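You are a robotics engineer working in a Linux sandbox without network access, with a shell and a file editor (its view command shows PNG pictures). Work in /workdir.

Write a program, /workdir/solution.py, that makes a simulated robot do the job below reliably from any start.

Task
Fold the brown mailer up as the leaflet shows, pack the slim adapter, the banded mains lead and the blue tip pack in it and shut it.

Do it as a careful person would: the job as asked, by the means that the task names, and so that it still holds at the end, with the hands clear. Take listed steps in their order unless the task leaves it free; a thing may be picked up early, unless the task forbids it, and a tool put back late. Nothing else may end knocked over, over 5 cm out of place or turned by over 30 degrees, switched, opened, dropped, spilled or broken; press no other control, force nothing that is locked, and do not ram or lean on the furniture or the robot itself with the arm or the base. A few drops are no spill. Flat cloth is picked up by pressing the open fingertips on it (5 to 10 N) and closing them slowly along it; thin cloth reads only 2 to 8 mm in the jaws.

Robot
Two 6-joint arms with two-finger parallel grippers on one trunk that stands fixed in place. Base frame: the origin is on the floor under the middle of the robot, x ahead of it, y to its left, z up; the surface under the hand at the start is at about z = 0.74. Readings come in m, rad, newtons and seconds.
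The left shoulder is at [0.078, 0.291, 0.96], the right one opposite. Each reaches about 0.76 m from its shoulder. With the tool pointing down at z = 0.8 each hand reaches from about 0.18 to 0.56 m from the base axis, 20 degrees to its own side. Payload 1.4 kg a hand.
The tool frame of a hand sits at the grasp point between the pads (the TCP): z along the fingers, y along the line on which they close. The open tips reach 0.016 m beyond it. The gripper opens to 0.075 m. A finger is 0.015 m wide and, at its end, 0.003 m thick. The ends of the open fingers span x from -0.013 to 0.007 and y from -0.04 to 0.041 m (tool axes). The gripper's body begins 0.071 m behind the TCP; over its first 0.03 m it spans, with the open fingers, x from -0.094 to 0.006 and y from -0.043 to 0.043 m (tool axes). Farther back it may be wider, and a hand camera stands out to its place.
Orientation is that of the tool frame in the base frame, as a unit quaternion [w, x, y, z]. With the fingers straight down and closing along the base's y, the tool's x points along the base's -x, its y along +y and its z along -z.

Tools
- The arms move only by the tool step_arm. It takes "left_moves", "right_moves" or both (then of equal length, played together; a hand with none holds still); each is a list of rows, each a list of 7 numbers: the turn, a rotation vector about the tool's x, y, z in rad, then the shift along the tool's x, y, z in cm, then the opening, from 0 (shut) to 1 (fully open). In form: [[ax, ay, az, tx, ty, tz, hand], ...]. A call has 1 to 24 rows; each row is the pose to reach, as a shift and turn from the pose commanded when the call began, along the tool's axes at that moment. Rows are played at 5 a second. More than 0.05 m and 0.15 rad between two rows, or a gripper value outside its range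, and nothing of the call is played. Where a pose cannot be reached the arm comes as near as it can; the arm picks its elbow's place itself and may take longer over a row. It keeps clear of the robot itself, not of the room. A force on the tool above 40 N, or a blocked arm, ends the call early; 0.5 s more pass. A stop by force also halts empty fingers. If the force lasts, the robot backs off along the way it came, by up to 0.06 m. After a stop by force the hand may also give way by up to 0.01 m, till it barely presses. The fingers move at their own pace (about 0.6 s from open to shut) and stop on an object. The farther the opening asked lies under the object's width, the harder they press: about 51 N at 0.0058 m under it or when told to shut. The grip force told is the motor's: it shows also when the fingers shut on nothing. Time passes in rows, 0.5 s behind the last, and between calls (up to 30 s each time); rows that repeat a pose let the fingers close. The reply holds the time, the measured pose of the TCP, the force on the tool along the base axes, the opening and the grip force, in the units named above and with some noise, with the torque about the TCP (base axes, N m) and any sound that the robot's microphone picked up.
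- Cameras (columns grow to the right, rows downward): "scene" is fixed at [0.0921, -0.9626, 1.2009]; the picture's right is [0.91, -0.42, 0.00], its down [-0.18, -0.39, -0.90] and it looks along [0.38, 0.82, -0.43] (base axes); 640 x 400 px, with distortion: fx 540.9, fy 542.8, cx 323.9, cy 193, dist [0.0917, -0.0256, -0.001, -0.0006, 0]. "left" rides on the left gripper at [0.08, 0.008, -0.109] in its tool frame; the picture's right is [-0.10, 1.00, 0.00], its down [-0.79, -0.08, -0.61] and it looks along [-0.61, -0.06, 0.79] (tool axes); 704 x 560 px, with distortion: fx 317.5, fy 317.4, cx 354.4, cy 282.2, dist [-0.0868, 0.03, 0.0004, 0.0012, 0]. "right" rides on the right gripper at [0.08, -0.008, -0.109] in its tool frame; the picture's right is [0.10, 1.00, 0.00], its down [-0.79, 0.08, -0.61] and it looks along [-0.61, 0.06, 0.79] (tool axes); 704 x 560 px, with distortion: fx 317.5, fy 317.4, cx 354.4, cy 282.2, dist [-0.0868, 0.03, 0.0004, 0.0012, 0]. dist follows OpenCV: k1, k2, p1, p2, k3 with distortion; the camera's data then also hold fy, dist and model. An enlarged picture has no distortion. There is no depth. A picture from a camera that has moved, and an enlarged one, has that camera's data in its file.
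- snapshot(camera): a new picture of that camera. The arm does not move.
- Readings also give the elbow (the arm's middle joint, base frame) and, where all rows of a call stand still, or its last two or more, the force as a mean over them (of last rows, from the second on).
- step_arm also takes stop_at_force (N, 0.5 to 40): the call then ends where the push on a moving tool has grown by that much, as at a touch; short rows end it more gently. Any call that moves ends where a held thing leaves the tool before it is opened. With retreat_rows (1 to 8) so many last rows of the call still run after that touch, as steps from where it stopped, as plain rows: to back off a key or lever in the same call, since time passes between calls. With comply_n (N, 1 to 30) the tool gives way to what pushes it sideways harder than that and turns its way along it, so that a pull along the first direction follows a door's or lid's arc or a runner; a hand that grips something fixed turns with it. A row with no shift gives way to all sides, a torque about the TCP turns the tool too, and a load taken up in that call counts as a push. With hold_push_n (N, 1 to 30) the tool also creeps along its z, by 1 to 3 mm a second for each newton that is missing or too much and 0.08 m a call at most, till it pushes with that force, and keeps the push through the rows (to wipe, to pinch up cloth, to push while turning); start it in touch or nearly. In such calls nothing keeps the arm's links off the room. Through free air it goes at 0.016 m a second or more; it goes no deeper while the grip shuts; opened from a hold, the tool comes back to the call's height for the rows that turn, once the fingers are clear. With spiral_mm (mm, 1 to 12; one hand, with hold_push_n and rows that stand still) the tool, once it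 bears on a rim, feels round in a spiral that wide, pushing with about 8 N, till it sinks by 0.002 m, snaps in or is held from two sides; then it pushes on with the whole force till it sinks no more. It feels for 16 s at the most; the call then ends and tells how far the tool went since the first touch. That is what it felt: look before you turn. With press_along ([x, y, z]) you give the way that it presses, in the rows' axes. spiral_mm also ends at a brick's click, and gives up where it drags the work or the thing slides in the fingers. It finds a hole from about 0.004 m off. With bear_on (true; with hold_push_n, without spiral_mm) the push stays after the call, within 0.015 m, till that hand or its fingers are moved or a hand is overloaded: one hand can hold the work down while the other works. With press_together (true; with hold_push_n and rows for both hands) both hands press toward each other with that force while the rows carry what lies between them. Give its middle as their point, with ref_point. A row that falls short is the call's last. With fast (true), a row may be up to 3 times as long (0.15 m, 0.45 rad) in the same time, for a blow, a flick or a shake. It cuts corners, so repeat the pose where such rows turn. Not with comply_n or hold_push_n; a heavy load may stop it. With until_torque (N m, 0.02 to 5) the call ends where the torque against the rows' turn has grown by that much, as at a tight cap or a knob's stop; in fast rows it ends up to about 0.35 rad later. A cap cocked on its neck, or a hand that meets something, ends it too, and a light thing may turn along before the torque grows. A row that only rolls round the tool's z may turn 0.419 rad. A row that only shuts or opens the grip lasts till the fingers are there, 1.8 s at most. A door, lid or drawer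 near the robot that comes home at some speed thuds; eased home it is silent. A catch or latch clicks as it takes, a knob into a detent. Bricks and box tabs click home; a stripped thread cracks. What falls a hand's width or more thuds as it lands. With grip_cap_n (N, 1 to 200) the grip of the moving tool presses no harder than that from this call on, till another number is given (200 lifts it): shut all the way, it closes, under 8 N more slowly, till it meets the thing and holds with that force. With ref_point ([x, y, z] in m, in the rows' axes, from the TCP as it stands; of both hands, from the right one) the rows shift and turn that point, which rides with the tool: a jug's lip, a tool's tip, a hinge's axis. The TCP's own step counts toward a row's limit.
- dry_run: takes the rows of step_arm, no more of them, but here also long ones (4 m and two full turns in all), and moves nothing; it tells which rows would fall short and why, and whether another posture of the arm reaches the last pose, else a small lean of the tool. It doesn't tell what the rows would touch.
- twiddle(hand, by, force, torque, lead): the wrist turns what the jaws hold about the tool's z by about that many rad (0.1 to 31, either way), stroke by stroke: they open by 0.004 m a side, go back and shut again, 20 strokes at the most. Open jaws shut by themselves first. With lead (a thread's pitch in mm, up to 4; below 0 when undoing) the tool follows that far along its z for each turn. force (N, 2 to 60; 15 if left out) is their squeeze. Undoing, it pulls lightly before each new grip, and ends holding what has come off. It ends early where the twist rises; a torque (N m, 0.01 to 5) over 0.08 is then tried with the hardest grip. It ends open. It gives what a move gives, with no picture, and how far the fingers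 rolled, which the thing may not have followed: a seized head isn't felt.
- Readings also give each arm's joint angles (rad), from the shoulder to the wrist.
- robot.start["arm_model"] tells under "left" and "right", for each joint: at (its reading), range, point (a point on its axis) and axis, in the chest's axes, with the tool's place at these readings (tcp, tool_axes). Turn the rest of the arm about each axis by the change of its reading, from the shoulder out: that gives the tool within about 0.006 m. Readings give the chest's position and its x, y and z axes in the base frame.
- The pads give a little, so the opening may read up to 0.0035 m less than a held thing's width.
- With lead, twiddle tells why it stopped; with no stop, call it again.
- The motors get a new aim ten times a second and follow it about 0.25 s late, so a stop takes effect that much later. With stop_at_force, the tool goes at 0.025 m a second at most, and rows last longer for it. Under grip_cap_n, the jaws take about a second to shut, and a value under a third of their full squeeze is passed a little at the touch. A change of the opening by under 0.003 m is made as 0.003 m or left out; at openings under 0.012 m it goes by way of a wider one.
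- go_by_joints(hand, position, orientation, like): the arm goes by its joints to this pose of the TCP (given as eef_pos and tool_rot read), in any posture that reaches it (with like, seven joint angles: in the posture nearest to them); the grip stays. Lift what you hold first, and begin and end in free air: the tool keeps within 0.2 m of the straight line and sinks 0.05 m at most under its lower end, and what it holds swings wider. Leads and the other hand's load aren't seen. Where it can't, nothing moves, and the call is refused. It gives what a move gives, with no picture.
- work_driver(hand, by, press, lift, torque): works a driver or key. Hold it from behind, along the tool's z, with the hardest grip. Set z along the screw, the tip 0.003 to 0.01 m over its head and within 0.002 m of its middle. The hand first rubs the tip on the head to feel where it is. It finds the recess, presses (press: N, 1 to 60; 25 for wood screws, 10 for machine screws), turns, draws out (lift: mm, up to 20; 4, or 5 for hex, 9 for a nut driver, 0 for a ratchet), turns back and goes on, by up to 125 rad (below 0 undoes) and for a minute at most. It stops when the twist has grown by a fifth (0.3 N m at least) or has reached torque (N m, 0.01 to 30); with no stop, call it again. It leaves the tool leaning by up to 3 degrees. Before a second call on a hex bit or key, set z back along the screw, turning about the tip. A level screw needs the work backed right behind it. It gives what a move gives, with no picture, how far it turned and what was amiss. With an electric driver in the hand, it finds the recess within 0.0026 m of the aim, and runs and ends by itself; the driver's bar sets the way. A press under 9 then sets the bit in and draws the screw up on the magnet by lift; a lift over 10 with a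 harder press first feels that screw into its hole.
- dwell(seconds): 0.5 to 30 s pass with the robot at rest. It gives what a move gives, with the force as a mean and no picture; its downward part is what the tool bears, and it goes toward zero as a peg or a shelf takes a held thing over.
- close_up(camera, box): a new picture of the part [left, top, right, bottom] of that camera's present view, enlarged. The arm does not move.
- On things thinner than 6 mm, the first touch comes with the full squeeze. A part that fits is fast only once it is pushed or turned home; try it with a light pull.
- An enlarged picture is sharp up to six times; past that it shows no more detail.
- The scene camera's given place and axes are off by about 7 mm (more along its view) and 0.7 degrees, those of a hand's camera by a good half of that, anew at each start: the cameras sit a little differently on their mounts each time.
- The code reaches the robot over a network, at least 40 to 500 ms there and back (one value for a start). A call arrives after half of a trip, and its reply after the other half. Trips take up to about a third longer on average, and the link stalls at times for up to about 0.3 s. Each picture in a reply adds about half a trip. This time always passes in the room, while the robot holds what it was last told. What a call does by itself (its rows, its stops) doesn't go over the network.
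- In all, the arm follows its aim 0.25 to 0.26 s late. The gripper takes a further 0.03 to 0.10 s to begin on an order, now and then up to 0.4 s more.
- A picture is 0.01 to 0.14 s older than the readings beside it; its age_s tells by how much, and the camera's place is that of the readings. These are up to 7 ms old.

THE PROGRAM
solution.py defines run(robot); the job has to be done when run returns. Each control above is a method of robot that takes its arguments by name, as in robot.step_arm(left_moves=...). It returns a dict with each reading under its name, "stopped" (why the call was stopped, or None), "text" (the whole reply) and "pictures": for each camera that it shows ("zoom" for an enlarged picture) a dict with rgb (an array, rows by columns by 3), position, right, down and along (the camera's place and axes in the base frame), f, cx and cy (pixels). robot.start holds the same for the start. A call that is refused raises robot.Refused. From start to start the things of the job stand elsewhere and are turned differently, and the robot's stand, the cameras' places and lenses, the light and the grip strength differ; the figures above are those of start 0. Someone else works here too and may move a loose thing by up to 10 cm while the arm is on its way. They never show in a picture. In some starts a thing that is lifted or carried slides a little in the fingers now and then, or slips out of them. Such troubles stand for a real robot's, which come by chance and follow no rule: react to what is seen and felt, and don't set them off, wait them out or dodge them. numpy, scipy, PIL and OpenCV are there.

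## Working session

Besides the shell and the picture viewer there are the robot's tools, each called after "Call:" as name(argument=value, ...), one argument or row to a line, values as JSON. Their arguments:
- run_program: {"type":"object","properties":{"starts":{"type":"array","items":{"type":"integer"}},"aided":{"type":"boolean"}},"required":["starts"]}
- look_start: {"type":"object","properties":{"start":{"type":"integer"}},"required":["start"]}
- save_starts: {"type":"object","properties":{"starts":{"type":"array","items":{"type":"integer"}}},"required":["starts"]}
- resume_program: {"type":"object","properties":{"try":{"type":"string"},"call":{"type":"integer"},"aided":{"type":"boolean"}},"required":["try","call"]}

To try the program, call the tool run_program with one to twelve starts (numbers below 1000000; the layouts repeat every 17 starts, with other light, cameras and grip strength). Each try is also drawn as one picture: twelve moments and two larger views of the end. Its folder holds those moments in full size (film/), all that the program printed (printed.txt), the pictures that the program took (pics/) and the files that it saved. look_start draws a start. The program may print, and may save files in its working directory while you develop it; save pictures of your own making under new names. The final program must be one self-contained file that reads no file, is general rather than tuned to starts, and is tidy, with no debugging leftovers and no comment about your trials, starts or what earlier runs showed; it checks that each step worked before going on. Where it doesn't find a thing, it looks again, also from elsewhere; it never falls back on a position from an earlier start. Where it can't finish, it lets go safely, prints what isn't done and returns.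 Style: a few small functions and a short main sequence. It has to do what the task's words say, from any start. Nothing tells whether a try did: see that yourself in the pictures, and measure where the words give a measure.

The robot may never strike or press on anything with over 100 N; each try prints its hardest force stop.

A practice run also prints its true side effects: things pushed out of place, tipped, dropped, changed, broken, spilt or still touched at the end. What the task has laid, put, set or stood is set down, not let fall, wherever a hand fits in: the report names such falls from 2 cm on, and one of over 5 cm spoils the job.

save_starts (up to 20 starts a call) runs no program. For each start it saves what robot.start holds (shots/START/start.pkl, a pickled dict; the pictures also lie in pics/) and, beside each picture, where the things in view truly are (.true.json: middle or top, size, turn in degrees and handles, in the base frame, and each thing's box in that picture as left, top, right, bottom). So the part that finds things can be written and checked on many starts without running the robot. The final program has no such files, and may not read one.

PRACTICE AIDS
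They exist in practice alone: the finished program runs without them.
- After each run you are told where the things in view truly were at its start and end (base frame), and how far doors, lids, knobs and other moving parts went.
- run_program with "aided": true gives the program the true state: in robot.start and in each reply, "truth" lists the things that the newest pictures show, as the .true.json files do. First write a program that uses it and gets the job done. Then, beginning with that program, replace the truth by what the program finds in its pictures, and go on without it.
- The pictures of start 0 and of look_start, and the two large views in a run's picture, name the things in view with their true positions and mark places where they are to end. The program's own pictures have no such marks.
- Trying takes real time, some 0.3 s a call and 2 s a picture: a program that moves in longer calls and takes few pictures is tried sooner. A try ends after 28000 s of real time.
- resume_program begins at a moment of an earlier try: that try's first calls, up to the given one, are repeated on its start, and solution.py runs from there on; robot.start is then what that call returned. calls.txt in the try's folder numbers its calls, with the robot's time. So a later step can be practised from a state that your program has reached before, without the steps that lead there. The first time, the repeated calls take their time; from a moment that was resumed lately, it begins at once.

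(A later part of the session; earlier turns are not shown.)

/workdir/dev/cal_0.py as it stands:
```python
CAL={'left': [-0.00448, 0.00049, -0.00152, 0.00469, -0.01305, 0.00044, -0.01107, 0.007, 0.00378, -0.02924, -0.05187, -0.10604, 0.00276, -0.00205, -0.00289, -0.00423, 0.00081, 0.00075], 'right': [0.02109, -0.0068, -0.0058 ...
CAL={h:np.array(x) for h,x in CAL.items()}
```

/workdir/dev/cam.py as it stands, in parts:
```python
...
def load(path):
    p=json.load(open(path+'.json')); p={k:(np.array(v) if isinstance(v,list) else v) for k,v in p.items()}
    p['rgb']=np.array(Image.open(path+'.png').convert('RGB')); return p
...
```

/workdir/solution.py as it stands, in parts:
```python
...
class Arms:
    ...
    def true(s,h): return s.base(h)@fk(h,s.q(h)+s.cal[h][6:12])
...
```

```bash
cd /workdir; ls; ls dev runs; cat dev/mk.sh; cat dev/base1.py
```

```text
dev
pics
runs
shots
solution.py
start0
dev:
arm1.py
arm2.py
base0.py
base1.py
cal0.pkl
cal0.py
cal1.py
cal2.py
cal_0.py
cam.py
exp.py
fit0.py
geo.py
kin0.py
mean.npy
mk.sh
mont.py
showmean.py
tops.py

runs:
002_start0
003_start0
004_start0
005_start0
006_start0
007_start0
008_start0
009_start0
010_start0
011_start0
#!/bin/bash
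# usage: mk.sh [run call]
cd /workdir
( cat dev/base1.py dev/arm2.py dev/cal_0.py
if [ -n "$1" ]; then python3 -c "
import pickle,glob
st=pickle.load(open(glob.glob('runs/$1*/states.pkl')[0],'rb'))[$2]
print('STATE=pickle.loads(%r)'%pickle.dumps(st))"; else echo STATE=None; fi
cat dev/exp.py - ) > solution.py
import time, pickle
import numpy as np
import cv2
from scipy.spatial.transform import Rotation as Rot
from PIL import Image
np.set_printoptions(precision=4,suppress=True,linewidth=200)
def q2R(q): return Rot.from_quat([q[1],q[2],q[3],q[0]]).as_matrix()
def R2q(R):
    q=Rot.from_matrix(R).as_quat(); return [float(q[3]),float(q[0]),float(q[1]),float(q[2])]
def rv(v): return cv2.Rodrigues(np.asarray(v,float))[0]
def logR(R): return Rot.from_matrix(R).as_rotvec()
DOWN=np.diag([-1.,1,-1])
def Rz(d): return rv([0,0,np.radians(d)])
def Ry(d): return rv([0,np.radians(d),0])
def Rx(d): return rv([np.radians(d),0,0])
def pose(p=(0,0,0),R=np.eye(3)):
    T=np.eye(4); T[:3,:3]=R; T[:3,3]=p; return T
inv=np.linalg.inv
SIDE={'left':1,'right':-1}
LO=np.array([-2.58,-1.535,.035,-1.535,.035,-2.059]); HI=np.array([3.01,2.059,3.054,1.535,3.106,2.059])
def fk(hand,q,frames=False):
    s=SIDE[hand]
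    T1=pose([.06,.3*s,.96],rv([0,0,-s*q[0]]))
    T2=T1@pose([.02,0,0],rv([0,q[1],0]))
    T3=T2@pose([0,0,.264],rv([0,q[2]-np.pi/2,0]))
    T4=T3@pose([.245,0,.06],rv([0,q[3]-np.pi/2,0]))
    T5=T4@pose([0,0,-.074],rv([s*(q[4]-np.pi/2),0,0]))
    T6=T5@pose([0,0,0],rv([0,0,s*q[5]]))
    T=T6@pose([-.044,0,-.1663],DOWN)
    return [T1,T2,T3,T4,T5,T6,T] if frames else T
def ik(hand,T):
    s=SIDE[hand]
    w=T[:3,:3]@[-.044,0,-.1663]+T[:3,3]-[.06,.3*s,.96]
    az=np.arctan2(w[1],w[0]); A=rv([0,0,-az]); w=A@w; R=A@T[:3,:3]; z=R[:,2]
    side=np.arcsin(np.clip(z[1],-1,1)); pitch=np.arctan2(-z[0],-z[2])
    x,h=w[0]-.02+.074*np.sin(pitch),w[2]+.074*np.cos(pitch)
    L1,L2=.264,np.hypot(.245,.06); d=np.hypot(x,h)
    c=(d*d-L1*L1-L2*L2)/(2*L1*L2)
    if abs(c)>1: return None
    e=np.arccos(c); q2=np.arctan2(x,h)-np.arctan2(L2*np.sin(e),L1+L2*np.cos(e))
    q3=e+np.arctan2(.06,.245); q4=pitch+np.pi-q2-q3
    M=(rv([0,pitch,0])@rv([side,0,0])).T@R@DOWN
    return np.array([-s*az,q2,q3,q4,np.pi/2+s*side,s*np.arctan2(M[1,0],M[0,0])])
def margin(hand,T):
    q=ik(hand,T)
    if q is None: return -9
    return min((q-LO).min(),(HI-q).min(),q[2]-.24)
def joints(r,hand): return np.delete(np.array(r[hand+'_joint angles'],float),2)
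def read(r,hand): return pose(r[hand+'_eef_pos'],q2R(r[hand+'_tool_rot']))
```

```bash
cd /workdir; cat dev/arm2.py; cat dev/exp.py; cat dev/cal_0.py
```

```text
def delta(x): return pose(x[:3],rv(x[3:6]))
def lerp(A,B,t):
    return pose(A[:3,3]+t*(B[:3,3]-A[:3,3]),A[:3,:3]@rv(t*logR(A[:3,:3].T@B[:3,:3])))
FR=np.array([.006,.032,.019,.021,.018,.013]); BIAS=np.array([0,-.003,-.008,.002,0,0])
class Arms:
    def __init__(s,robot,cal,state=None):
        s.robot=robot; s.r=robot.start; s.cal=cal
        s.cmd={h:read(s.r,h) for h in SIDE}; s.grip={h:min(1.,s.r[h+'_gripper_width']/.075) for h in SIDE}
        s.goal={h:s.true(h) for h in SIDE}; s.dir={h:np.zeros(6) for h in SIDE}
        s.log=[]; s.n=0; s.states={}
        if state: s.cmd,s.grip,s.goal,s.dir,s.n=state
    def base(s,h):
        o=pose([.06,.3*SIDE[h],.96]); return o@delta(s.cal[h][:6])@inv(o)
    def q(s,h): return ik(h,read(s.r,h))
    def true(s,h): return s.base(h)@fk(h,s.q(h)+s.cal[h][6:12])
    def solve(s,h,T):
        q=ik(h,inv(s.base(h))@T); return None if q is None else q-s.cal[h][6:12]
    def call(s,name,**k):
        r=getattr(s.robot,name)(**k); s.n+=1
        if 'left_eef_pos' in r:
            s.r=r
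            ex=[l for l in r['text'].split('\n') if not any(w in l[:32] for w in ('eef_pos','tool_rot','contact_force','mean force','ft_torque','gripper_','joint angles','_elbow','chest ','joints allow')) and not l.startswith('t: ')]
            if ex: print('   NOTE',s.n,ex)
        s.mark(); return r
    def mark(s): s.states[s.n]=(dict(s.cmd),dict(s.grip),dict(s.goal),dict(s.dir),s.n)
    def move(s,paths,grip={},step=.02,turn=.1,hold=1,ff=1.,**opt):
        paths={h:(p if isinstance(p,list) else [p]) for h,p in paths.items()}
        rows=[]; prev=dict(s.goal); cmd=dict(s.cmd); dr=dict(s.dir); qp={h:s.solve(h,prev[h]) for h in paths}
        for i in range(len(next(iter(paths.values())))):
            n=1
            for h in paths:
                D=inv(prev[h])@paths[h][i]
                n=max(n,int(np.ceil(np.linalg.norm(D[:3,3])/step)),int(np.ceil(np.linalg.norm(logR(D[:3,:3]))/turn)))
            for k in range(n):
                goal={h:lerp(prev[h],paths[h][i],(k+1)/n) for h in paths}; new={}; m=1
                for h in paths:
                    q=s.solve(h,goal[h])
                    if q is None or (q<LO).any() or (q>HI).any(): raise RuntimeError(f'unreachable {h} {i} {q} {goal[h][:3,3]}')
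                    dr[h]=np.clip(dr[h]+(q-qp[h])/.003,-1,1); qp[h]=q
                    new[h]=fk(h,np.clip(q+BIAS+ff*FR*dr[h],LO,HI)); D=inv(cmd[h])@new[h]
                    m=max(m,int(np.ceil(np.linalg.norm(D[:3,3])/.048)),int(np.ceil(np.linalg.norm(logR(D[:3,:3]))/.145)))
                for j in range(m): rows.append(({h:lerp(cmd[h],new[h],(j+1)/m) for h in paths},goal,dict(dr)))
                cmd.update(new)
            prev.update({h:paths[h][i] for h in paths})
        rows+=[rows[-1]]*hold
        s.grip.update(grip)
        for a in range(0,len(rows),24):
            k={}; part=rows[a:a+24]
            for h in paths:
                Ci=inv(s.cmd[h]); k[h+'_moves']=[[*map(float,logR((Ci@c[h])[:3,:3])),*map(float,100*(Ci@c[h])[:3,3]),float(s.grip[h])] for c,_,_ in part]
            r=s.call('step_arm',**k,**opt)
            s.cmd.update(part[-1][0]); s.goal.update(part[-1][1]); s.dir.update(part[-1][2])
            if r['stopped']:
                print('STOPPED',r['stopped'])
                for h in paths: s.cmd[h]=read(r,h); s.goal[h]=s.true(h)
            s.mark()
            if r['stopped']: break
        return r
    def dry(s,paths):
        k={}
        for h,P in paths.items():
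            Ci=inv(s.cmd[h]); k[h+'_moves']=[[*map(float,logR((Ci@c)[:3,:3])),*map(float,100*(Ci@c)[:3,3]),float(s.grip[h])] for c in P]
        return s.call('dry_run',**k)['text']
    def snap(s,cam,tag=''):
        r=s.call('snapshot',camera=cam); p=r['pictures'][cam]
        s.log.append(dict(tag=tag,cam=cam,pic=p,r={k:v for k,v in s.r.items() if k not in('pictures','text','arm_model')},cmd=dict(s.cmd),truth=r.get('truth')))
        return r
    def zoom(s,box,name,cam='scene'):
        r=s.call('close_up',camera=cam,box=box); Image.fromarray(r['pictures']['zoom']['rgb']).save(name+'.png'); return r
    def save(s): pickle.dump(s.log,open('log.pkl','wb')); pickle.dump(s.states,open('states.pkl','wb'))
    def err(s,h,B=np.eye(4)):
        T=s.true(h); G=s.goal[h]; R=B[:3,:3].T
        return f"{h[0]} err {(1000*R@(T-G)[:3,3]).round(1)} {np.degrees(R@logR(T[:3,:3]@G[:3,:3].T)).round(1)} F {(R@s.r[h+'_contact_force']).round(1)}"
B=pose([.366,-.027,.740],Rz(-78))
def ori(az,lean=0,toward=0):
    """camera side at azimuth az; tool points `lean` degrees from straight down toward azimuth `toward`"""
    return Rz(toward)@Ry(-lean)@Rz(az-toward)@np.diag([1.,-1,-1])
def tip(x,y,z,R,off=(0,0,.014)):
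    return B@pose(np.array([x,y,z])/1000-R@off,R)
SH={'brown mailer ':'','right ':'R','left ':'L','front ':'F','back ':'B','outer wall':'out','inner wall':'in','wall top':'top',' ':''}
def state(A,r=None):
    r=r or A.r; out=[]
    for t in r.get('truth',[]):
        n=t['name']
        if n=='brown mailer':
            c=inv(B)@[*t['centre'],1]; out.insert(0,f"box {c[0]*1000:.0f},{c[1]*1000:.0f},{c[2]*1000:.0f} y{t['yaw']:.0f} t{t['tilt']}")
        elif 'now' in t and abs(t['now'])>.4:
            for a,b in SH.items(): n=n.replace(a,b)
            out.append(f"{n} {t['now']:.0f}")
    return ' | '.join(out)
def tippos(A,h,off=(0,0,.014)): return (1000*(inv(B)@A.true(h)@[*off,1])[:3]).round(1)
def rep(A,tag,*hs): print(A.n,tag,*[f"{h[0]}{tippos(A,h)} F{(B[:3,:3].T@A.r[h+'_contact_force']).round(0)}" for h in hs],'::',state(A))
def look(A,name,w=110,at=(0,0,30)):
    p=A.robot.start['pictures']['scene'] if 'scene' in A.robot.start.get('pictures',{}) else SCENE
    d=(B@[*np.array(at)/1000,1])[:3]-p['position']; u=p['cx']+p['f']*(d@p['right'])/(d@p['along']); v=p['cy']+p['f']*(d@p['down'])/(d@p['along'])
    r=A.zoom([max(0,int(u-w)),max(0,int(v-w/1.6)),int(u+w),int(v+w/1.6)],f'z{A.n:03d}_{name}'); print('   look',name,state(A,r))
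SCENE={'position':np.array([0.0921,-0.9626,1.2009]),'right':np.array([0.9055,-0.4243,0.]),'down':np.array([-0.1833,-0.3911,-0.9019]),'along':np.array([0.3827,0.8167,-0.4319]),'f':540.9,'cx':323.9,'cy':193.0}
def sync(A):
    """blank frame from the truth"""
    global B
    T={t['name']:t for t in A.r['truth']}; m=T['brown mailer']; yaw=np.radians(m['yaw'])
    for a,b in [('left outer wall','right outer wall')]:
        a,b='brown mailer '+a,'brown mailer '+b
        if a in T and b in T:
            d=np.array(T[b]['pivot'])-T[a]['pivot']; yaw=np.arctan2(d[1],d[0])
    B=pose([*m['centre'][:2],.740],rv([0,0,yaw])); print('   B',m['centre'],np.degrees(yaw).round(1))
def run(robot):
    A=Arms(robot,CAL,STATE)
    try:
        sync(A); main(A)
    finally: A.save()
CAL={'left': [-0.00448, 0.00049, -0.00152, 0.00469, -0.01305, 0.00044, -0.01107, 0.007, 0.00378, -0.02924, -0.05187, -0.10604, 0.00276, -0.00205, -0.00289, -0.00423, 0.00081, 0.00075], 'right': [0.02109, -0.0068, -0.00582, 0.00425, -0.01785, 0.00027, 0.00663, 0.02163, 0.0017, 0.08874, -0.00409, 0.05954, 0.0012, 0.00137, -0.00134, 0.00372, 0.00176, 0.00168]}
CAL={h:np.array(x) for h,x in CAL.items()}
```

```bash
cd /workdir; cat dev/geo.py; cat dev/fit0.py; cat dev/cam.py
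```

```text
from base1 import *
from scipy.spatial import ConvexHull, cKDTree
def box(x,y,z): return np.array([[a,b,c] for a in x for b in y for c in z],float)
def cyl(a,b,r,n=12):
    a=np.array(a,float);b=np.array(b,float); d=(b-a)/np.linalg.norm(b-a); u=np.cross(d,[.3,.5,.8]); u/=np.linalg.norm(u); v=np.cross(d,u)
    c=[r*(np.cos(t)*u+np.sin(t)*v) for t in np.arange(n)*2*np.pi/n]; return np.vstack([a+c,b+c])
def finger(s,w):
    def sl(z,x0,t): return [[6.5,0,z],[6.5,t,z],[x0,0,z],[x0,min(t,4),z],[max(x0,-20),t,z]]
    L=[sl(15,-6,2),sl(-13,-30,6.5),sl(-37,-50,15),sl(-55,-80,22),sl(-58,-97,22),sl(-72,-97,23)]
    return [np.array(a+b,float)*[1,s,1]+[0,s*w,0] for a,b in zip(L[:-1],L[1:])]
def hand_parts(g):
    w=37.5*g
    return finger(1,w)+finger(-1,w)+[box((-94,6),(-43,43),(-101,-71)),cyl((-44,0,-100),(-44,0,-197),29),box((-90,-70),(-14,14),(-130,-100)),box((78,102),(-13,13),(-132,-108)),cyl((-20,0,-135),(85,0,-120),6,6)]
def tf(T,P): return P@T[:3,:3].T+T[:3,3]
def arm_parts(h,T,g):
    q=ik(h,T)
    P=[tf(T,p/1000) for p in hand_parts(g)]
    if q is None: return P
    F=fk(h,q,True)
    P+=[tf(F[3],cyl((38,0,-74),(97,0,-74),31)/1000),tf(F[3],cyl((0,-34,0),(0,34,0),33)/1000),tf(F[3],box((-28,70),(-28,28),(-42,-30))/1000),cyl(tf(F[2],np.array([.03,0,.06])),F[3][:3,3],.028),cyl(F[1][:3,3],F[2][:3,3],.035)]
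    return P
def cloud(parts,d=.005):
    out=[]
    for P in parts:
        H=ConvexHull(P,qhull_options='QJ')
        for a,b,c in P[H.simplices]:
            n=int(max(np.linalg.norm(b-a),np.linalg.norm(c-a),np.linalg.norm(c-b))/d)+1
            i,j=np.meshgrid(np.arange(n+1),np.arange(n+1)); k=i+j<=n
            out.append(a+i[k,None]/n*(b-a)+j[k,None]/n*(c-a))
    X=np.vstack(out); _,i=np.unique(np.round(X/d*1.5),axis=0,return_index=True); return X[i]
def gjk(P,Q):
    """distance of two convex hulls (Gilbert / Frank-Wolfe with line search)"""
    x=P.mean(0)-Q.mean(0); lo=0
    for _ in range(60):
        s=P[np.argmin(P@x)]-Q[np.argmax(Q@x)]; n=np.linalg.norm(x)
        if n<1e-4: return 0.
        lo=max(lo,s@x/n)
        if n-lo<3e-4: break
        d=s-x; x=x+np.clip(-(x@d)/(d@d),0,1)*d
    return max(lo,n-.002) if lo>0 else max(0,n-.002)
def gap(PA,PB):
    c=[]
    for i,P in enumerate(PA):
        for j,Q in enumerate(PB):
            c.append((np.linalg.norm(np.maximum(0,np.maximum(P.min(0)-Q.max(0),Q.min(0)-P.max(0)))),i,j))
    best=(9,0,0)
    for b,i,j in sorted(c):
        if b>=best[0]: break
        best=min(best,(gjk(PA[i],PB[j]),i,j))
    return best
NAMES=['f+']*5+['f-']*5+['body','motor','box','cam','boom','j5','j4','brk','fore','upper']
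PLATE=[box((-.2,.16),(-.42,.42),(.78,.86))]
PAN={'base':(None,None,[(-103,-64),(103,-64),(103,64),(-103,64)]),
 'F':('base',((0,-64),(-1,0)),[(-100,-64),(100,-64),(100,-132),(-100,-132)]),
 'B':('base',((0,64),(1,0)),[(-100,64),(100,64),(100,132),(-100,132)]),
 'lid':('B',((0,132),(1,0)),[(-92,132),(92,132),(92,256),(-92,256)]),
 'tuck':('lid',((0,256),(1,0)),[(-88,256),(88,256),(88,297),(85,309),(78,316),(67,318.5),(-67,318.5),(-78,316),(-85,309),(-88,297)])}
for n,s in(('R',1),('L',-1)):
    m=lambda P:[(s*x,y) for x,y in P]
    ear=[(100,67.5),(156,67.5),(160,71),(160,114),(135,127.5),(100,130)]
    PAN[n+'F']=('F',((100*s,0),(0,-s)),m([(x,-y) for x,y in ear])); PAN[n+'B']=('B',((100*s,0),(0,-s)),m(ear))
    PAN[n+'out']=('base',((103.2*s,0),(0,-s)),m([(103.2,-65.5),(171.3,-65.5),(171.3,65.5),(103.2,65.5)]))
    PAN[n+'top']=(n+'out',((171.3*s,0),(0,-s)),m([(171.3,-61.5),(178.2,-61.3),(178.2,61.3),(171.3,61.5)]))
    PAN[n+'in']=(n+'top',((178.2*s,0),(0,-s)),m([(178.2,-61.3),(244.3,-58.5),(244.3,58.5),(178.2,61.3)]))
    PAN[n+'wing']=('lid',((91.9*s,0),(0,-s)),m([(92,136),(105,138),(117,145),(130,157),(142,173),(151.5,188),(151.5,229),(92,250)]))
def panel_T(ang):
    T={}
    for n,(par,hg,_) in PAN.items():
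        if par is None: T[n]=np.eye(4); continue
        o=pose([hg[0][0]/1000,hg[0][1]/1000,.0015]); T[n]=T[par]@o@pose(R=rv(np.radians(ang.get(n,0))*np.array([*hg[1],0.])))@inv(o)
    return T
def panels(B,ang):
    T=panel_T(ang); return {n:tf(B@T[n],np.array([[x,y,z] for z in(0,3) for x,y in P[2]])/1000) for n,P in PAN.items()}
def render(items,eye,at,f=1500,size=(640,480)):
    z=np.array(at,float)-eye; z/=np.linalg.norm(z); x=np.cross(z,[0,0,1] if abs(z[2])<.99 else [1,0,0]); x/=np.linalg.norm(x); R=np.stack([x,np.cross(z,x),z],1)
    im=np.full((size[1],size[0],3),225,np.uint8); Z=np.zeros(im.shape[:2])
    for P,col in items:
        H=ConvexHull(P,qhull_options='QJ'); Y=(P-eye)@R; uv=Y[:,:2]/Y[:,2:]*f+np.array(size)/2
        for sidx,eq in zip(H.simplices,H.equations):
            if eq[:3]@eye+eq[3]<=0: continue
            t=uv[sidx]; x0,y0=np.maximum(np.floor(t.min(0)).astype(int),0); x1,y1=np.minimum(np.ceil(t.max(0)).astype(int)+1,size)
            if x1<=x0 or y1<=y0: continue
            M=np.c_[t,np.ones(3)]
            if abs(np.linalg.det(M))<1e-6: continue
            U,V=np.meshgrid(np.arange(x0,x1),np.arange(y0,y1)); w=np.stack([U,V,U*0+1],-1)@inv(M); iz=w@(1/Y[sidx,2]); k=(w.min(-1)>=-1e-6)&(iz>Z[y0:y1,x0:x1])
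            Z[y0:y1,x0:x1][k]=iz[k]; im[y0:y1,x0:x1][k]=np.array(col)*(.55+.45*abs(eq[:3]@[.25,.45,.86]))
    return im
def scene(B,ang,hands):
    it=[(P,(225,175,110) if n!='base' else (190,150,100)) for n,P in panels(B,ang).items()]
    for h,(T,g) in hands.items(): it+=[(P,(90,120,200) if h=='left' else (200,90,90)) for P in arm_parts(h,T,g)]
    return it
def check(B,ang,hands,tag=''):
    A={h:arm_parts(h,T,g) for h,(T,g) in hands.items()}; s=tag+' '; PP=panels(B,ang)
    for h,(T,g) in hands.items():
        q=ik(h,T); s+=f"{h[0]}: m{margin(h,T):.2f}"
        if q is not None and margin(h,T)<.25: s+=f"(j{np.argmin(np.minimum(q-LO,HI-q))+1})"
        d=gap(A[h][:-1],PLATE); s+=f" plate {d[0]*1000:.0f}" if d[0]<.03 else ''
        lo=min((p[:,2].min(),NAMES[i]) for i,p in enumerate(A[h]) if i>9); s+=f" low {lo[1]} {(lo[0]-.74)*1000:.0f}" if lo[0]<.765 else ''
        for n,P in PP.items():
            d=gap(A[h][:16],[P])
            if d[0]<.008: s+=f" {n}:{d[0]*1000:.0f}/{NAMES[d[1]]}{d[1]%5 if d[1]<10 else ''}"
        s+='; '
    if len(A)==2: d=gap(A['left'],A['right']); s+=f"arms {d[0]*1000:.0f} {NAMES[d[1]]}-{NAMES[d[2]]}"
    print(s)
def ori(az,lean=0,toward=0): return Rz(toward)@Ry(-lean)@Rz(az-toward)@np.diag([1.,-1,-1])
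def tipB(B,x,y,z,R,off=(0,0,.014)): return B@pose(np.array([x,y,z])/1000-R@off,R)
from cam import *
from base1 import *
from scipy.optimize import least_squares
from scipy import ndimage as ndi
HALF=[(11,-132),(100,-132),(100,-130),(135,-127.5),(160,-114),(160,-71),(156,-67.5),(101,-67.5),(107,-65.5),(171.5,-65.5),(171.5,-61.5),(244.3,-58.5),(244.3,58.5),(171.5,61.5),(171.5,65.5),(107,65.5),(101,67.5),(156,67.5),(160,71),(160,114),(135,127.5),(100,130),(93,136),(105,138),(117,145),(130,157),(142,173),(151.5,188),(151.5,229),(94,250),(88,256),(88,297),(85,309),(78,316),(67,318.5),(0,318.5)]
def outline(half):
    h=np.array(half,float)/1000; return np.vstack([h,(h*[-1,1])[::-1]])
def samples(poly,step=.006,skip=lambda p:False):
    P=[];N=[]
    for a,b in zip(poly[:-1],poly[1:]):
        L=np.linalg.norm(b-a)
        if L<.008: continue
        n=int(L/step)+1; t=(b-a)/L
        for k in range(n):
            p=a+(b-a)*(k+.5)/n
            if not skip(p): P.append([*p,0]); N.append([t[1],-t[0],0])
    return np.array(P),np.array(N)
def feat(rgb):
    f=rgb.astype(np.float32); return cv2.GaussianBlur(f[...,0]-f[...,2],(0,0),.8)
def brown(rgb):
    f=cv2.GaussianBlur(rgb,(0,0),1).astype(np.float32); r,g,b=f[...,0],f[...,1],f[...,2]
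    return ((r-b)/(r+1)>.24)&((r-g)/(r+1)>.07)&((r-g)/(r+1)<.33)&(r>70)
def pj(p,C,X): return proj(p,X,C[:3,:3],C[:3,3])
def handmask(p):
    g=cv2.GaussianBlur(p['rgb'],(0,0),1.5).astype(float); m=(g.max(2)<95)
    m[:235]=0; m=ndi.binary_opening(m,iterations=3); l,n=ndi.label(m); return ndi.binary_dilation(l==l[545,370],iterations=4)
def delta(x): return pose(x[:3],rv(x[3:]))
def fit(p,C,P,N,ranges=(40,25,15,8,4,3),mask=None):
    F=feat(p['rgb']); br=brown(p['rgb']); H,W=F.shape
    if mask is None: mask=handmask(p)
    for rg in ranges:
        uv=pj(p,C,P); t3=np.cross([0,0,1],N); tt=pj(p,C,P+.001*t3)-uv; nn=np.stack([tt[:,1],-tt[:,0]],1); nn/=np.linalg.norm(nn,axis=1)[:,None]
        nn*=np.sign(((pj(p,C,P+.001*N)-uv)*nn).sum(1))[:,None]
        Y=(P-C[:3,3])@C[:3,:3]
        ok=(Y[:,2]>.03)&(np.hypot(Y[:,0],Y[:,1])<1.6*Y[:,2])&(uv[:,0]>3)&(uv[:,0]<W-4)&(uv[:,1]>3)&(uv[:,1]<H-4)
        ss=np.arange(-rg-1,rg+1.01,.5); S=(uv[:,None]+ss[None,:,None]*nn[:,None]).astype(np.float32)
        v=cv2.remap(F,S[...,0],S[...,1],cv2.INTER_LINEAR,borderMode=cv2.BORDER_REPLICATE); mm=cv2.remap(mask.astype(np.uint8),S[...,0],S[...,1],cv2.INTER_NEAREST,borderValue=1)
        g=(v[:,:-4]-v[:,4:])*(mm[:,2:-2]==0); k=g.argmax(1); gm=g.max(1); ok&=(gm>12)&(k>0)&(k<g.shape[1]-1)
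        i=np.where(ok)[0]; k=k[i]; a,b,c=g[i,k-1],g[i,k],g[i,k+1]; d=ss[2:-2][k]+.25*(a-c)/np.minimum(a-2*b+c,-1e-6)
        tgt=uv[i]+d[:,None]*nn[i]
        res=lambda x:np.r_[((pj(p,C@delta(x),P[i])-tgt)*nn[i]).sum(1),x[:3]*20,x[3:]*5]
        x=least_squares(res,np.zeros(6),loss='cauchy',f_scale=max(.5,rg/6),x_scale=[.01]*3+[.03]*3).x
        r=res(x)[:-6]; C=C@delta(x)
    return C,(np.abs(r)<1.5).sum(),np.median(np.abs(r))
def blank_pose(s):
    th=truth(s); m=th['brown mailer']; 
    a=th.get('brown mailer left inner wall') or th['brown mailer left outer wall']; b=th.get('brown mailer right inner wall') or th['brown mailer right outer wall']
    d=np.array(b['centre'])-a['centre']
    return pose([*m['centre'][:2],.743],rv([0,0,np.arctan2(d[1],d[0])]))
def campose(p): R,t=camRT(p); return pose(t,R)
def rectC(p,C,res=.0005,img=None,xr=(-.26,.26),yr=(-.145,.33)):
    X,Y=np.meshgrid(np.arange(xr[0],xr[1],res),np.arange(yr[1],yr[0],-res)); uv=pj(p,C,np.stack([X,Y,0*X],-1)).astype(np.float32)
    return cv2.remap(p['rgb'] if img is None else img,uv[...,0],uv[...,1],cv2.INTER_CUBIC if img is None else cv2.INTER_NEAREST)
def allsamples(step=.005):
    P,N=samples(outline(HALF),step,skip=lambda p:abs(p[0])>.24 and .02<abs(p[1])<.048)
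    for sx in(1,-1):
        for sy in(1,-1):
            c=np.array([sx*.0969,sy*.0339]); q=c+np.array([(-1,-1),(-1,1),(1,1),(1,-1),(-1,-1)])*[.0024,.0134]
            a,b=samples(q,.003); P=np.vstack([P,a,[[*c+[d,e*.0134],0] for e in(1,-1) for d in(-.001,0,.001)]]); N=np.vstack([N,b,[[0,-e,0] for e in(1,-1) for d in(0,0,0)]])
    return P,N
def mount(h):
    s=SIDE[h]; R=np.array([[-.0975*s,.9952,0],[-.787,-.077*s,-.612],[-.609,-.0597*s,.791]]).T; u,_,vt=np.linalg.svd(R); return pose([.08,.008*s,-.109],u@vt)
if __name__=='__main__':
    P,N=samples(outline(HALF),skip=lambda p:abs(abs(p[1])-.065)<.004 and .1<abs(p[0])<.162)
    S=[]
    for s in range(17):
        B=blank_pose(s)
        for h in SIDE:
            p=load(f'../shots/{s}/pics/000_{h}'); C0=inv(B)@campose(p); C,n,e=fit(p,C0,P,N)
            print(s,h,n,round(e,2),end='; ')
            if n>90 and e<.8:
                im=rectC(p,C).astype(np.float16); m=rectC(p,C,img=(~handmask(p)).astype(np.uint8)); im/=np.median(im[560:760,420:620].reshape(-1,3),0); im[m==0]=np.nan; S+=[im[:,520:],im[:,520:0:-1]]
    M=np.stack([np.nanmedian(np.array([x[...,c] for x in S],dtype=np.float32),0) for c in range(3)],-1)
    np.save('mean.npy',M)
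import numpy as np, cv2, json, pickle
from PIL import Image
def load(path):
    p=json.load(open(path+'.json')); p={k:(np.array(v) if isinstance(v,list) else v) for k,v in p.items()}
    p['rgb']=np.array(Image.open(path+'.png').convert('RGB')); return p
def camRT(p):
    R=np.stack([p['right'],p['down'],p['along']],1); u,s,vt=np.linalg.svd(R); return u@vt,np.array(p['position'],float)
def proj(p,X,R=None,t=None):
    if R is None: R,t=camRT(p)
    Y=(np.asarray(X,float)-t)@R
    x=Y[...,0]/Y[...,2]; y=Y[...,1]/Y[...,2]
    k1,k2,p1,p2,k3=p.get('dist',np.zeros(5))
    r2=x*x+y*y; s=1+r2*(k1+r2*(k2+r2*k3))
    xd=x*s+2*p1*x*y+p2*(r2+2*x*x); yd=y*s+p1*(r2+2*y*y)+2*p2*x*y
    return np.stack([p['f']*xd+p['cx'],p.get('fy',p['f'])*yd+p['cy']],-1)
def truth(s):
    th={}
    for c in ['scene','left','right']:
        for t in json.load(open(f'/workdir/shots/{s}/pics/000_{c}.true.json'))['things']: th[t['name']]=t
    return th
def rect(p,c,yaw,xr=(-.33,.33),yr=(-.2,.4),res=.001,z=.743,R=None,t=None):
    xs=np.arange(xr[0],xr[1],res); ys=np.arange(yr[1],yr[0],-res)
    X,Y=np.meshgrid(xs,ys); a=np.radians(yaw)
    W=np.stack([c[0]+X*np.cos(a)-Y*np.sin(a),c[1]+X*np.sin(a)+Y*np.cos(a),0*X+z],-1)
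    uv=proj(p,W,R,t).astype(np.float32)
    return cv2.remap(p['rgb'],uv[...,0],uv[...,1],cv2.INTER_CUBIC)
```

View /workdir/start0/pics/000_scene.png

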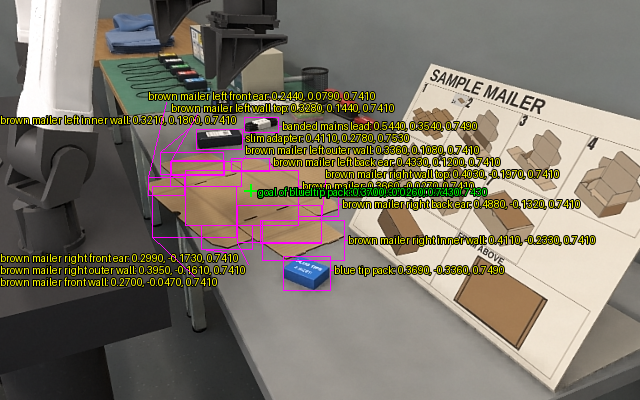

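```bash
cd /workdir; ls runs/010_start0 runs/011_start0 runs/010_start0/* pics; cat runs/010_start0/calls.txt; cat runs/011_start0/printed.txt; tail -n 40 solution.py; python3 - <<'E'
import json
for t in json.load(open('shots/0/pics/000_scene.true.json'))['things']: print(t)
E
```

```text
runs/010_start0/calls.txt
runs/010_start0/film.png
runs/010_start0/log.pkl
runs/010_start0/printed.txt
runs/010_start0/solution.py
runs/010_start0/states.pkl
runs/010_start0/z007_down.png
runs/010_start0/z012_push.png
runs/010_start0/z018_arc.png
runs/010_start0/z021_off.png

pics:
a.png
leaf.png
m_scene.png

runs/010_start0:
calls.txt
film
film.png
log.pkl
pics
printed.txt
solution.py
states.pkl
z007_down.png
z012_push.png
z018_arc.png
z021_off.png

runs/010_start0/film:
00_0s.png
01_7s.png
02_7s.png
03_13s.png
04_19s.png
05_25s.png
06_25s.png
07_32s.png
08_38s.png
09_45s.png
10_45s.png
11_45s.png

runs/010_start0/pics:
000_left.json
000_left.png
000_right.json
000_right.png
000_scene.json
000_scene.png
011_zoom.json
011_zoom.png
017_zoom.json
017_zoom.png
025_zoom.json
025_zoom.png
029_zoom.json
029_zoom.png

runs/011_start0:
calls.txt
film
film.png
log.pkl
pics
printed.txt
solution.py
states.pkl
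z013_push.png
z021_arc.png
z024_off.png
1 4.6 s step_arm
2 7.1 s step_arm
3 10.7 s step_arm
4 13.0 s step_arm
5 18.8 s step_arm
6 20.1 s step_arm
7 22.6 s step_arm
8 23.0 s close_up
9 24.9 s step_arm
10 26.4 s step_arm
11 27.9 s step_arm
12 29.5 s step_arm
13 29.9 s close_up
14 32.0 s step_arm
15 33.6 s step_arm
16 35.1 s step_arm
17 36.6 s step_arm
18 38.3 s step_arm
19 38.8 s close_up
20 40.7 s step_arm
21 44.6 s dwell
22 45.0 s close_up
   B [0.388, -0.01, 0.741] -79.9
7 down l[-140.    18.2    7.1] F[-2. -2. 18.] r[  70.3 -139.4    1.4] F[-0. -0.  1.] :: box -0,0,2 y-80 t0 | Ltop 1
8 down r[  70.9 -139.7   -0.9] F[0. 0. 2.] :: box -0,0,2 y-80 t0 | Ltop 1
9 down r[  69.6 -138.7   -1.9] F[-0.  1.  4.] :: box -0,0,2 y-80 t0 | Ltop 1
10 push r[  71.2 -137.6   -1.6] F[ 2. -3.  1.] :: box -0,0,2 y-80 t0 | Ltop 1
11 push r[  72.2 -133.4   -1.4] F[ 2. -4.  4.] :: box -0,0,2 y-80 t0 | Ltop 1
12 push r[  72.4 -132.3   -1.3] F[ 2. -6.  4.] :: box -0,0,2 y-80 t0 | Ltop 1
13 push r[  73.3 -131.4   -1.3] F[ 2. -8.  5.] :: box -0,0,2 y-80 t0 | Ltop 1
   look push box -0,0,2 y-80 t0 | Ltop 1
15 arc2 r[  72.9 -130.4    1.6] F[-4.  2. -3.] :: box 0,1,2 y-80 t0 | Ltop 1 | Fwall 1
16 arc4 r[  73.5 -129.6    2.1] F[-2. -0. -2.] :: box 0,1,2 y-80 t0 | Ltop 1 | Fwall 1
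17 arc7 r[  74.4 -128.4    5. ] F[ 1. -2. -4.] :: box 0,2,3 y-79 t1 | Ltop 1 | Fwall 1
18 arc10 r[  74.9 -127.1    9.2] F[ 1. -2. -3.] :: box 1,3,6 y-79 t2 | Lout 0 | Ltop 2 | Fwall 1
19 arc15 r[  75.4 -125.7   14.4] F[ 1. -4. -3.] :: box 1,4,10 y-79 t3 | Lout 1 | Ltop 3 | Fwall 1 | LBear 0
20 arc20 r[  75.7 -124.9   20.5] F[-0. -3. -3.] :: box 1,4,14 y-79 t5 | Lout 1 | Ltop 4 | Fwall 2 | LBear 1 | LFear 0
21 arc30 r[  75.9 -122.6   31.5] F[ 1. -3. -3.] :: box 0,6,21 y-78 t7 | Lout 2 | Ltop 5 | Fwall 2 | LBear 1 | LFear 1
   look arc box 0,6,21 y-78 t7 | Lout 2 | Ltop 5 | Fwall 2 | LBear 1 | LFear 1
23 off r[  64.6 -148.3   32.5] F[-3.  4. -1.] :: box 2,6,2 y-78 t0 | Ltop 2 | LBear 1 | Fwall 1 | LFear 1 | Rout 4 | Llidwing 1 | Rtop 2
24 wait r[  64.3 -148.3   32.6] F[-2.  3. -2.] :: box 2,6,2 y-78 t0 | Ltop 2 | LBear 1 | Fwall 1 | LFear 1 | Rout 4 | Llidwing 1 | Rtop 2
   look off box 2,6,2 y-78 t0 | Ltop 2 | LBear 1 | Fwall 1 | LFear 1 | Rout 4 | Llidwing 1 | Rtop 2
        elif 'now' in t and abs(t['now'])>.4:
            for a,b in SH.items(): n=n.replace(a,b)
            out.append(f"{n} {t['now']:.0f}")
    return ' | '.join(out)
def tippos(A,h,off=(0,0,.014)): return (1000*(inv(B)@A.true(h)@[*off,1])[:3]).round(1)
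def rep(A,tag,*hs): print(A.n,tag,*[f"{h[0]}{tippos(A,h)} F{(B[:3,:3].T@A.r[h+'_contact_force']).round(0)}" for h in hs],'::',state(A))
def look(A,name,w=110,at=(0,0,30)):
    p=A.robot.start['pictures']['scene'] if 'scene' in A.robot.start.get('pictures',{}) else SCENE
    d=(B@[*np.array(at)/1000,1])[:3]-p['position']; u=p['cx']+p['f']*(d@p['right'])/(d@p['along']); v=p['cy']+p['f']*(d@p['down'])/(d@p['along'])
    r=A.zoom([max(0,int(u-w)),max(0,int(v-w/1.6)),int(u+w),int(v+w/1.6)],f'z{A.n:03d}_{name}'); print('   look',name,state(A,r))
SCENE={'position':np.array([0.0921,-0.9626,1.2009]),'right':np.array([0.9055,-0.4243,0.]),'down':np.array([-0.1833,-0.3911,-0.9019]),'along':np.array([0.3827,0.8167,-0.4319]),'f':540.9,'cx':323.9,'cy':193.0}
def sync(A):
    """blank frame from the truth"""
    global B
    T={t['name']:t for t in A.r['truth']}; m=T['brown mailer']; yaw=np.radians(m['yaw'])
    for a,b in [('left outer wall','right outer wall')]:
        a,b='brown mailer '+a,'brown mailer '+b
        if a in T and b in T:
            d=np.array(T[b]['pivot'])-T[a]['pivot']; yaw=np.arctan2(d[1],d[0])
    B=pose([*m['centre'][:2],.740],rv([0,0,yaw])); print('   B',m['centre'],np.degrees(yaw).round(1))
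def run(robot):
    A=Arms(robot,CAL,STATE)
    try:
        sync(A); main(A)
    finally: A.save()
def main(A):
    RL=ori(-90,10,0); RR=ori(0,0,90)
    A.move({'left':[tip(-140,20,10,RL),tip(-140,20,-15,RL)],'right':[tip(70,-137,20,RR),tip(70,-137,3,RR)]},step=.005); rep(A,'down','left','right')
    for z in [1,-1]:
        A.move({'right':tip(70,-137,z,RR)},step=.004); rep(A,'down','right')
    for y in [-130,-122,-114,-106]:
        A.move({'right':tip(70,y,-2,RR)},step=.004); rep(A,'push','right')
    look(A,'push',60,(60,-130,10))
    def arc(a,r,z0=-2): return tip(70,-64-r*np.cos(np.radians(a)),z0+68*np.sin(np.radians(a)),RR)
    for a in [2,4,7,10,15,20,30]:
        A.move({'right':arc(a,44)},step=.004); rep(A,f'arc{a}','right')
    look(A,'arc',60,(60,-130,10))
    A.move({'right':tip(70,-145,30,RR)}); rep(A,'off','right')
    A.call('dwell',seconds=3); rep(A,'wait','right')
    look(A,'off')
{'name': 'brown mailer', 'centre': [0.366, -0.027, 0.741], 'size': [0.206, 0.128, 0.003], 'yaw': -78.0, 'tilt': 0, 'foot_top_z': [0.74, 0.743], 'box': [185, 170, 298, 225]}
{'name': 'slim adapter', 'centre': [0.411, 0.278, 0.753], 'size': [0.104, 0.048, 0.026], 'yaw': -7.0, 'tilt': 0, 'foot_top_z': [0.74, 0.766], 'box': [196, 129, 242, 149]}
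{'name': 'brown mailer inside', 'top': [0.37, -0.026, 0.743], 'size': [0.162, 0.101], 'yaw': -78.0}
{'name': 'banded mains lead', 'centre': [0.544, 0.354, 0.749], 'size': [0.1, 0.032, 0.018], 'yaw': -165.0, 'tilt': 0, 'foot_top_z': [0.74, 0.758], 'box': [244, 117, 278, 132]}
{'name': 'blue tip pack', 'centre': [0.369, -0.336, 0.749], 'size': [0.055, 0.04, 0.018], 'yaw': -59.0, 'tilt': 0, 'foot_top_z': [0.74, 0.758], 'box': [283, 256, 330, 290]}
{'name': 'brown mailer right front ear', 'centre': [0.299, -0.173, 0.741], 'handles': [[0.308, -0.195, 0.741]], 'moves': 'turns', 'axis': [-0.98, -0.21, 0.0], 'pivot': [0.291, -0.145, 0.741], 'now': -0.0, 'shut_open': [90.0, 0.0], 'box': [201, 225, 252, 249]}
{'name': 'brown mailer right outer wall', 'centre': [0.395, -0.161, 0.741], 'moves': 'turns', 'axis': [-0.98, -0.21, 0.0], 'pivot': [0.388, -0.127, 0.741], 'now': 0.0, 'shut_open': [90.0, 0.0], 'box': [237, 205, 321, 242]}
{'name': 'brown mailer front wall', 'centre': [0.27, -0.047, 0.741], 'moves': 'turns', 'axis': [-0.21, 0.98, 0.0], 'pivot': [0.303, -0.04, 0.741], 'now': 0.0, 'shut_open': [90.0, 0.0], 'box': [152, 186, 236, 237]}
{'name': 'brown mailer left inner wall', 'centre': [0.321, 0.18, 0.741], 'handles': [[0.315, 0.205, 0.741]], 'moves': 'turns', 'axis': [0.98, 0.21, 0.0], 'pivot': [0.328, 0.147, 0.741], 'now': 0.0, 'shut_open': [90.0, 0.0], 'box': [160, 152, 223, 174]}
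{'name': 'brown mailer left wall top', 'centre': [0.328, 0.144, 0.741], 'moves': 'turns', 'axis': [0.98, 0.21, 0.0], 'pivot': [0.329, 0.141, 0.741], 'now': 0.0, 'shut_open': [90.0, 0.0], 'box': [171, 160, 224, 175]}
{'name': 'brown mailer right wall top', 'centre': [0.403, -0.197, 0.741], 'moves': 'turns', 'axis': [-0.98, -0.21, 0.0], 'pivot': [0.402, -0.194, 0.741], 'now': 0.0, 'shut_open': [90.0, 0.0], 'box': [260, 220, 321, 243]}
{'name': 'brown mailer left outer wall', 'centre': [0.336, 0.108, 0.741], 'moves': 'turns', 'axis': [0.98, 0.21, 0.0], 'pivot': [0.344, 0.074, 0.741], 'now': 0.0, 'shut_open': [90.0, 0.0], 'box': [170, 161, 241, 186]}
{'name': 'brown mailer left front ear', 'centre': [0.244, 0.079, 0.741], 'handles': [[0.243, 0.102, 0.741]], 'moves': 'turns', 'axis': [0.98, 0.21, 0.0], 'pivot': [0.248, 0.05, 0.741], 'now': -0.0, 'shut_open': [90.0, 0.0], 'box': [148, 177, 184, 195]}
{'name': 'brown mailer right inner wall', 'centre': [0.411, -0.233, 0.741], 'handles': [[0.417, -0.258, 0.741]], 'moves': 'turns', 'axis': [-0.98, -0.21, 0.0], 'pivot': [0.404, -0.201, 0.741], 'now': 0.0, 'shut_open': [90.0, 0.0], 'box': [262, 220, 344, 260]}
{'name': 'brown mailer right back ear', 'centre': [0.488, -0.132, 0.741], 'handles': [[0.489, -0.155, 0.741]], 'moves': 'turns', 'axis': [-0.98, -0.21, 0.0], 'pivot': [0.484, -0.103, 0.741], 'now': 0.0, 'shut_open': [90.0, 0.0], 'box': [298, 195, 338, 216]}
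{'name': 'brown mailer left back ear', 'centre': [0.433, 0.12, 0.741], 'handles': [[0.424, 0.142, 0.741]], 'moves': 'turns', 'axis': [0.98, 0.21, 0.0], 'pivot': [0.441, 0.092, 0.741], 'now': 0.0, 'shut_open': [90.0, 0.0], 'box': [231, 158, 269, 171]}
```

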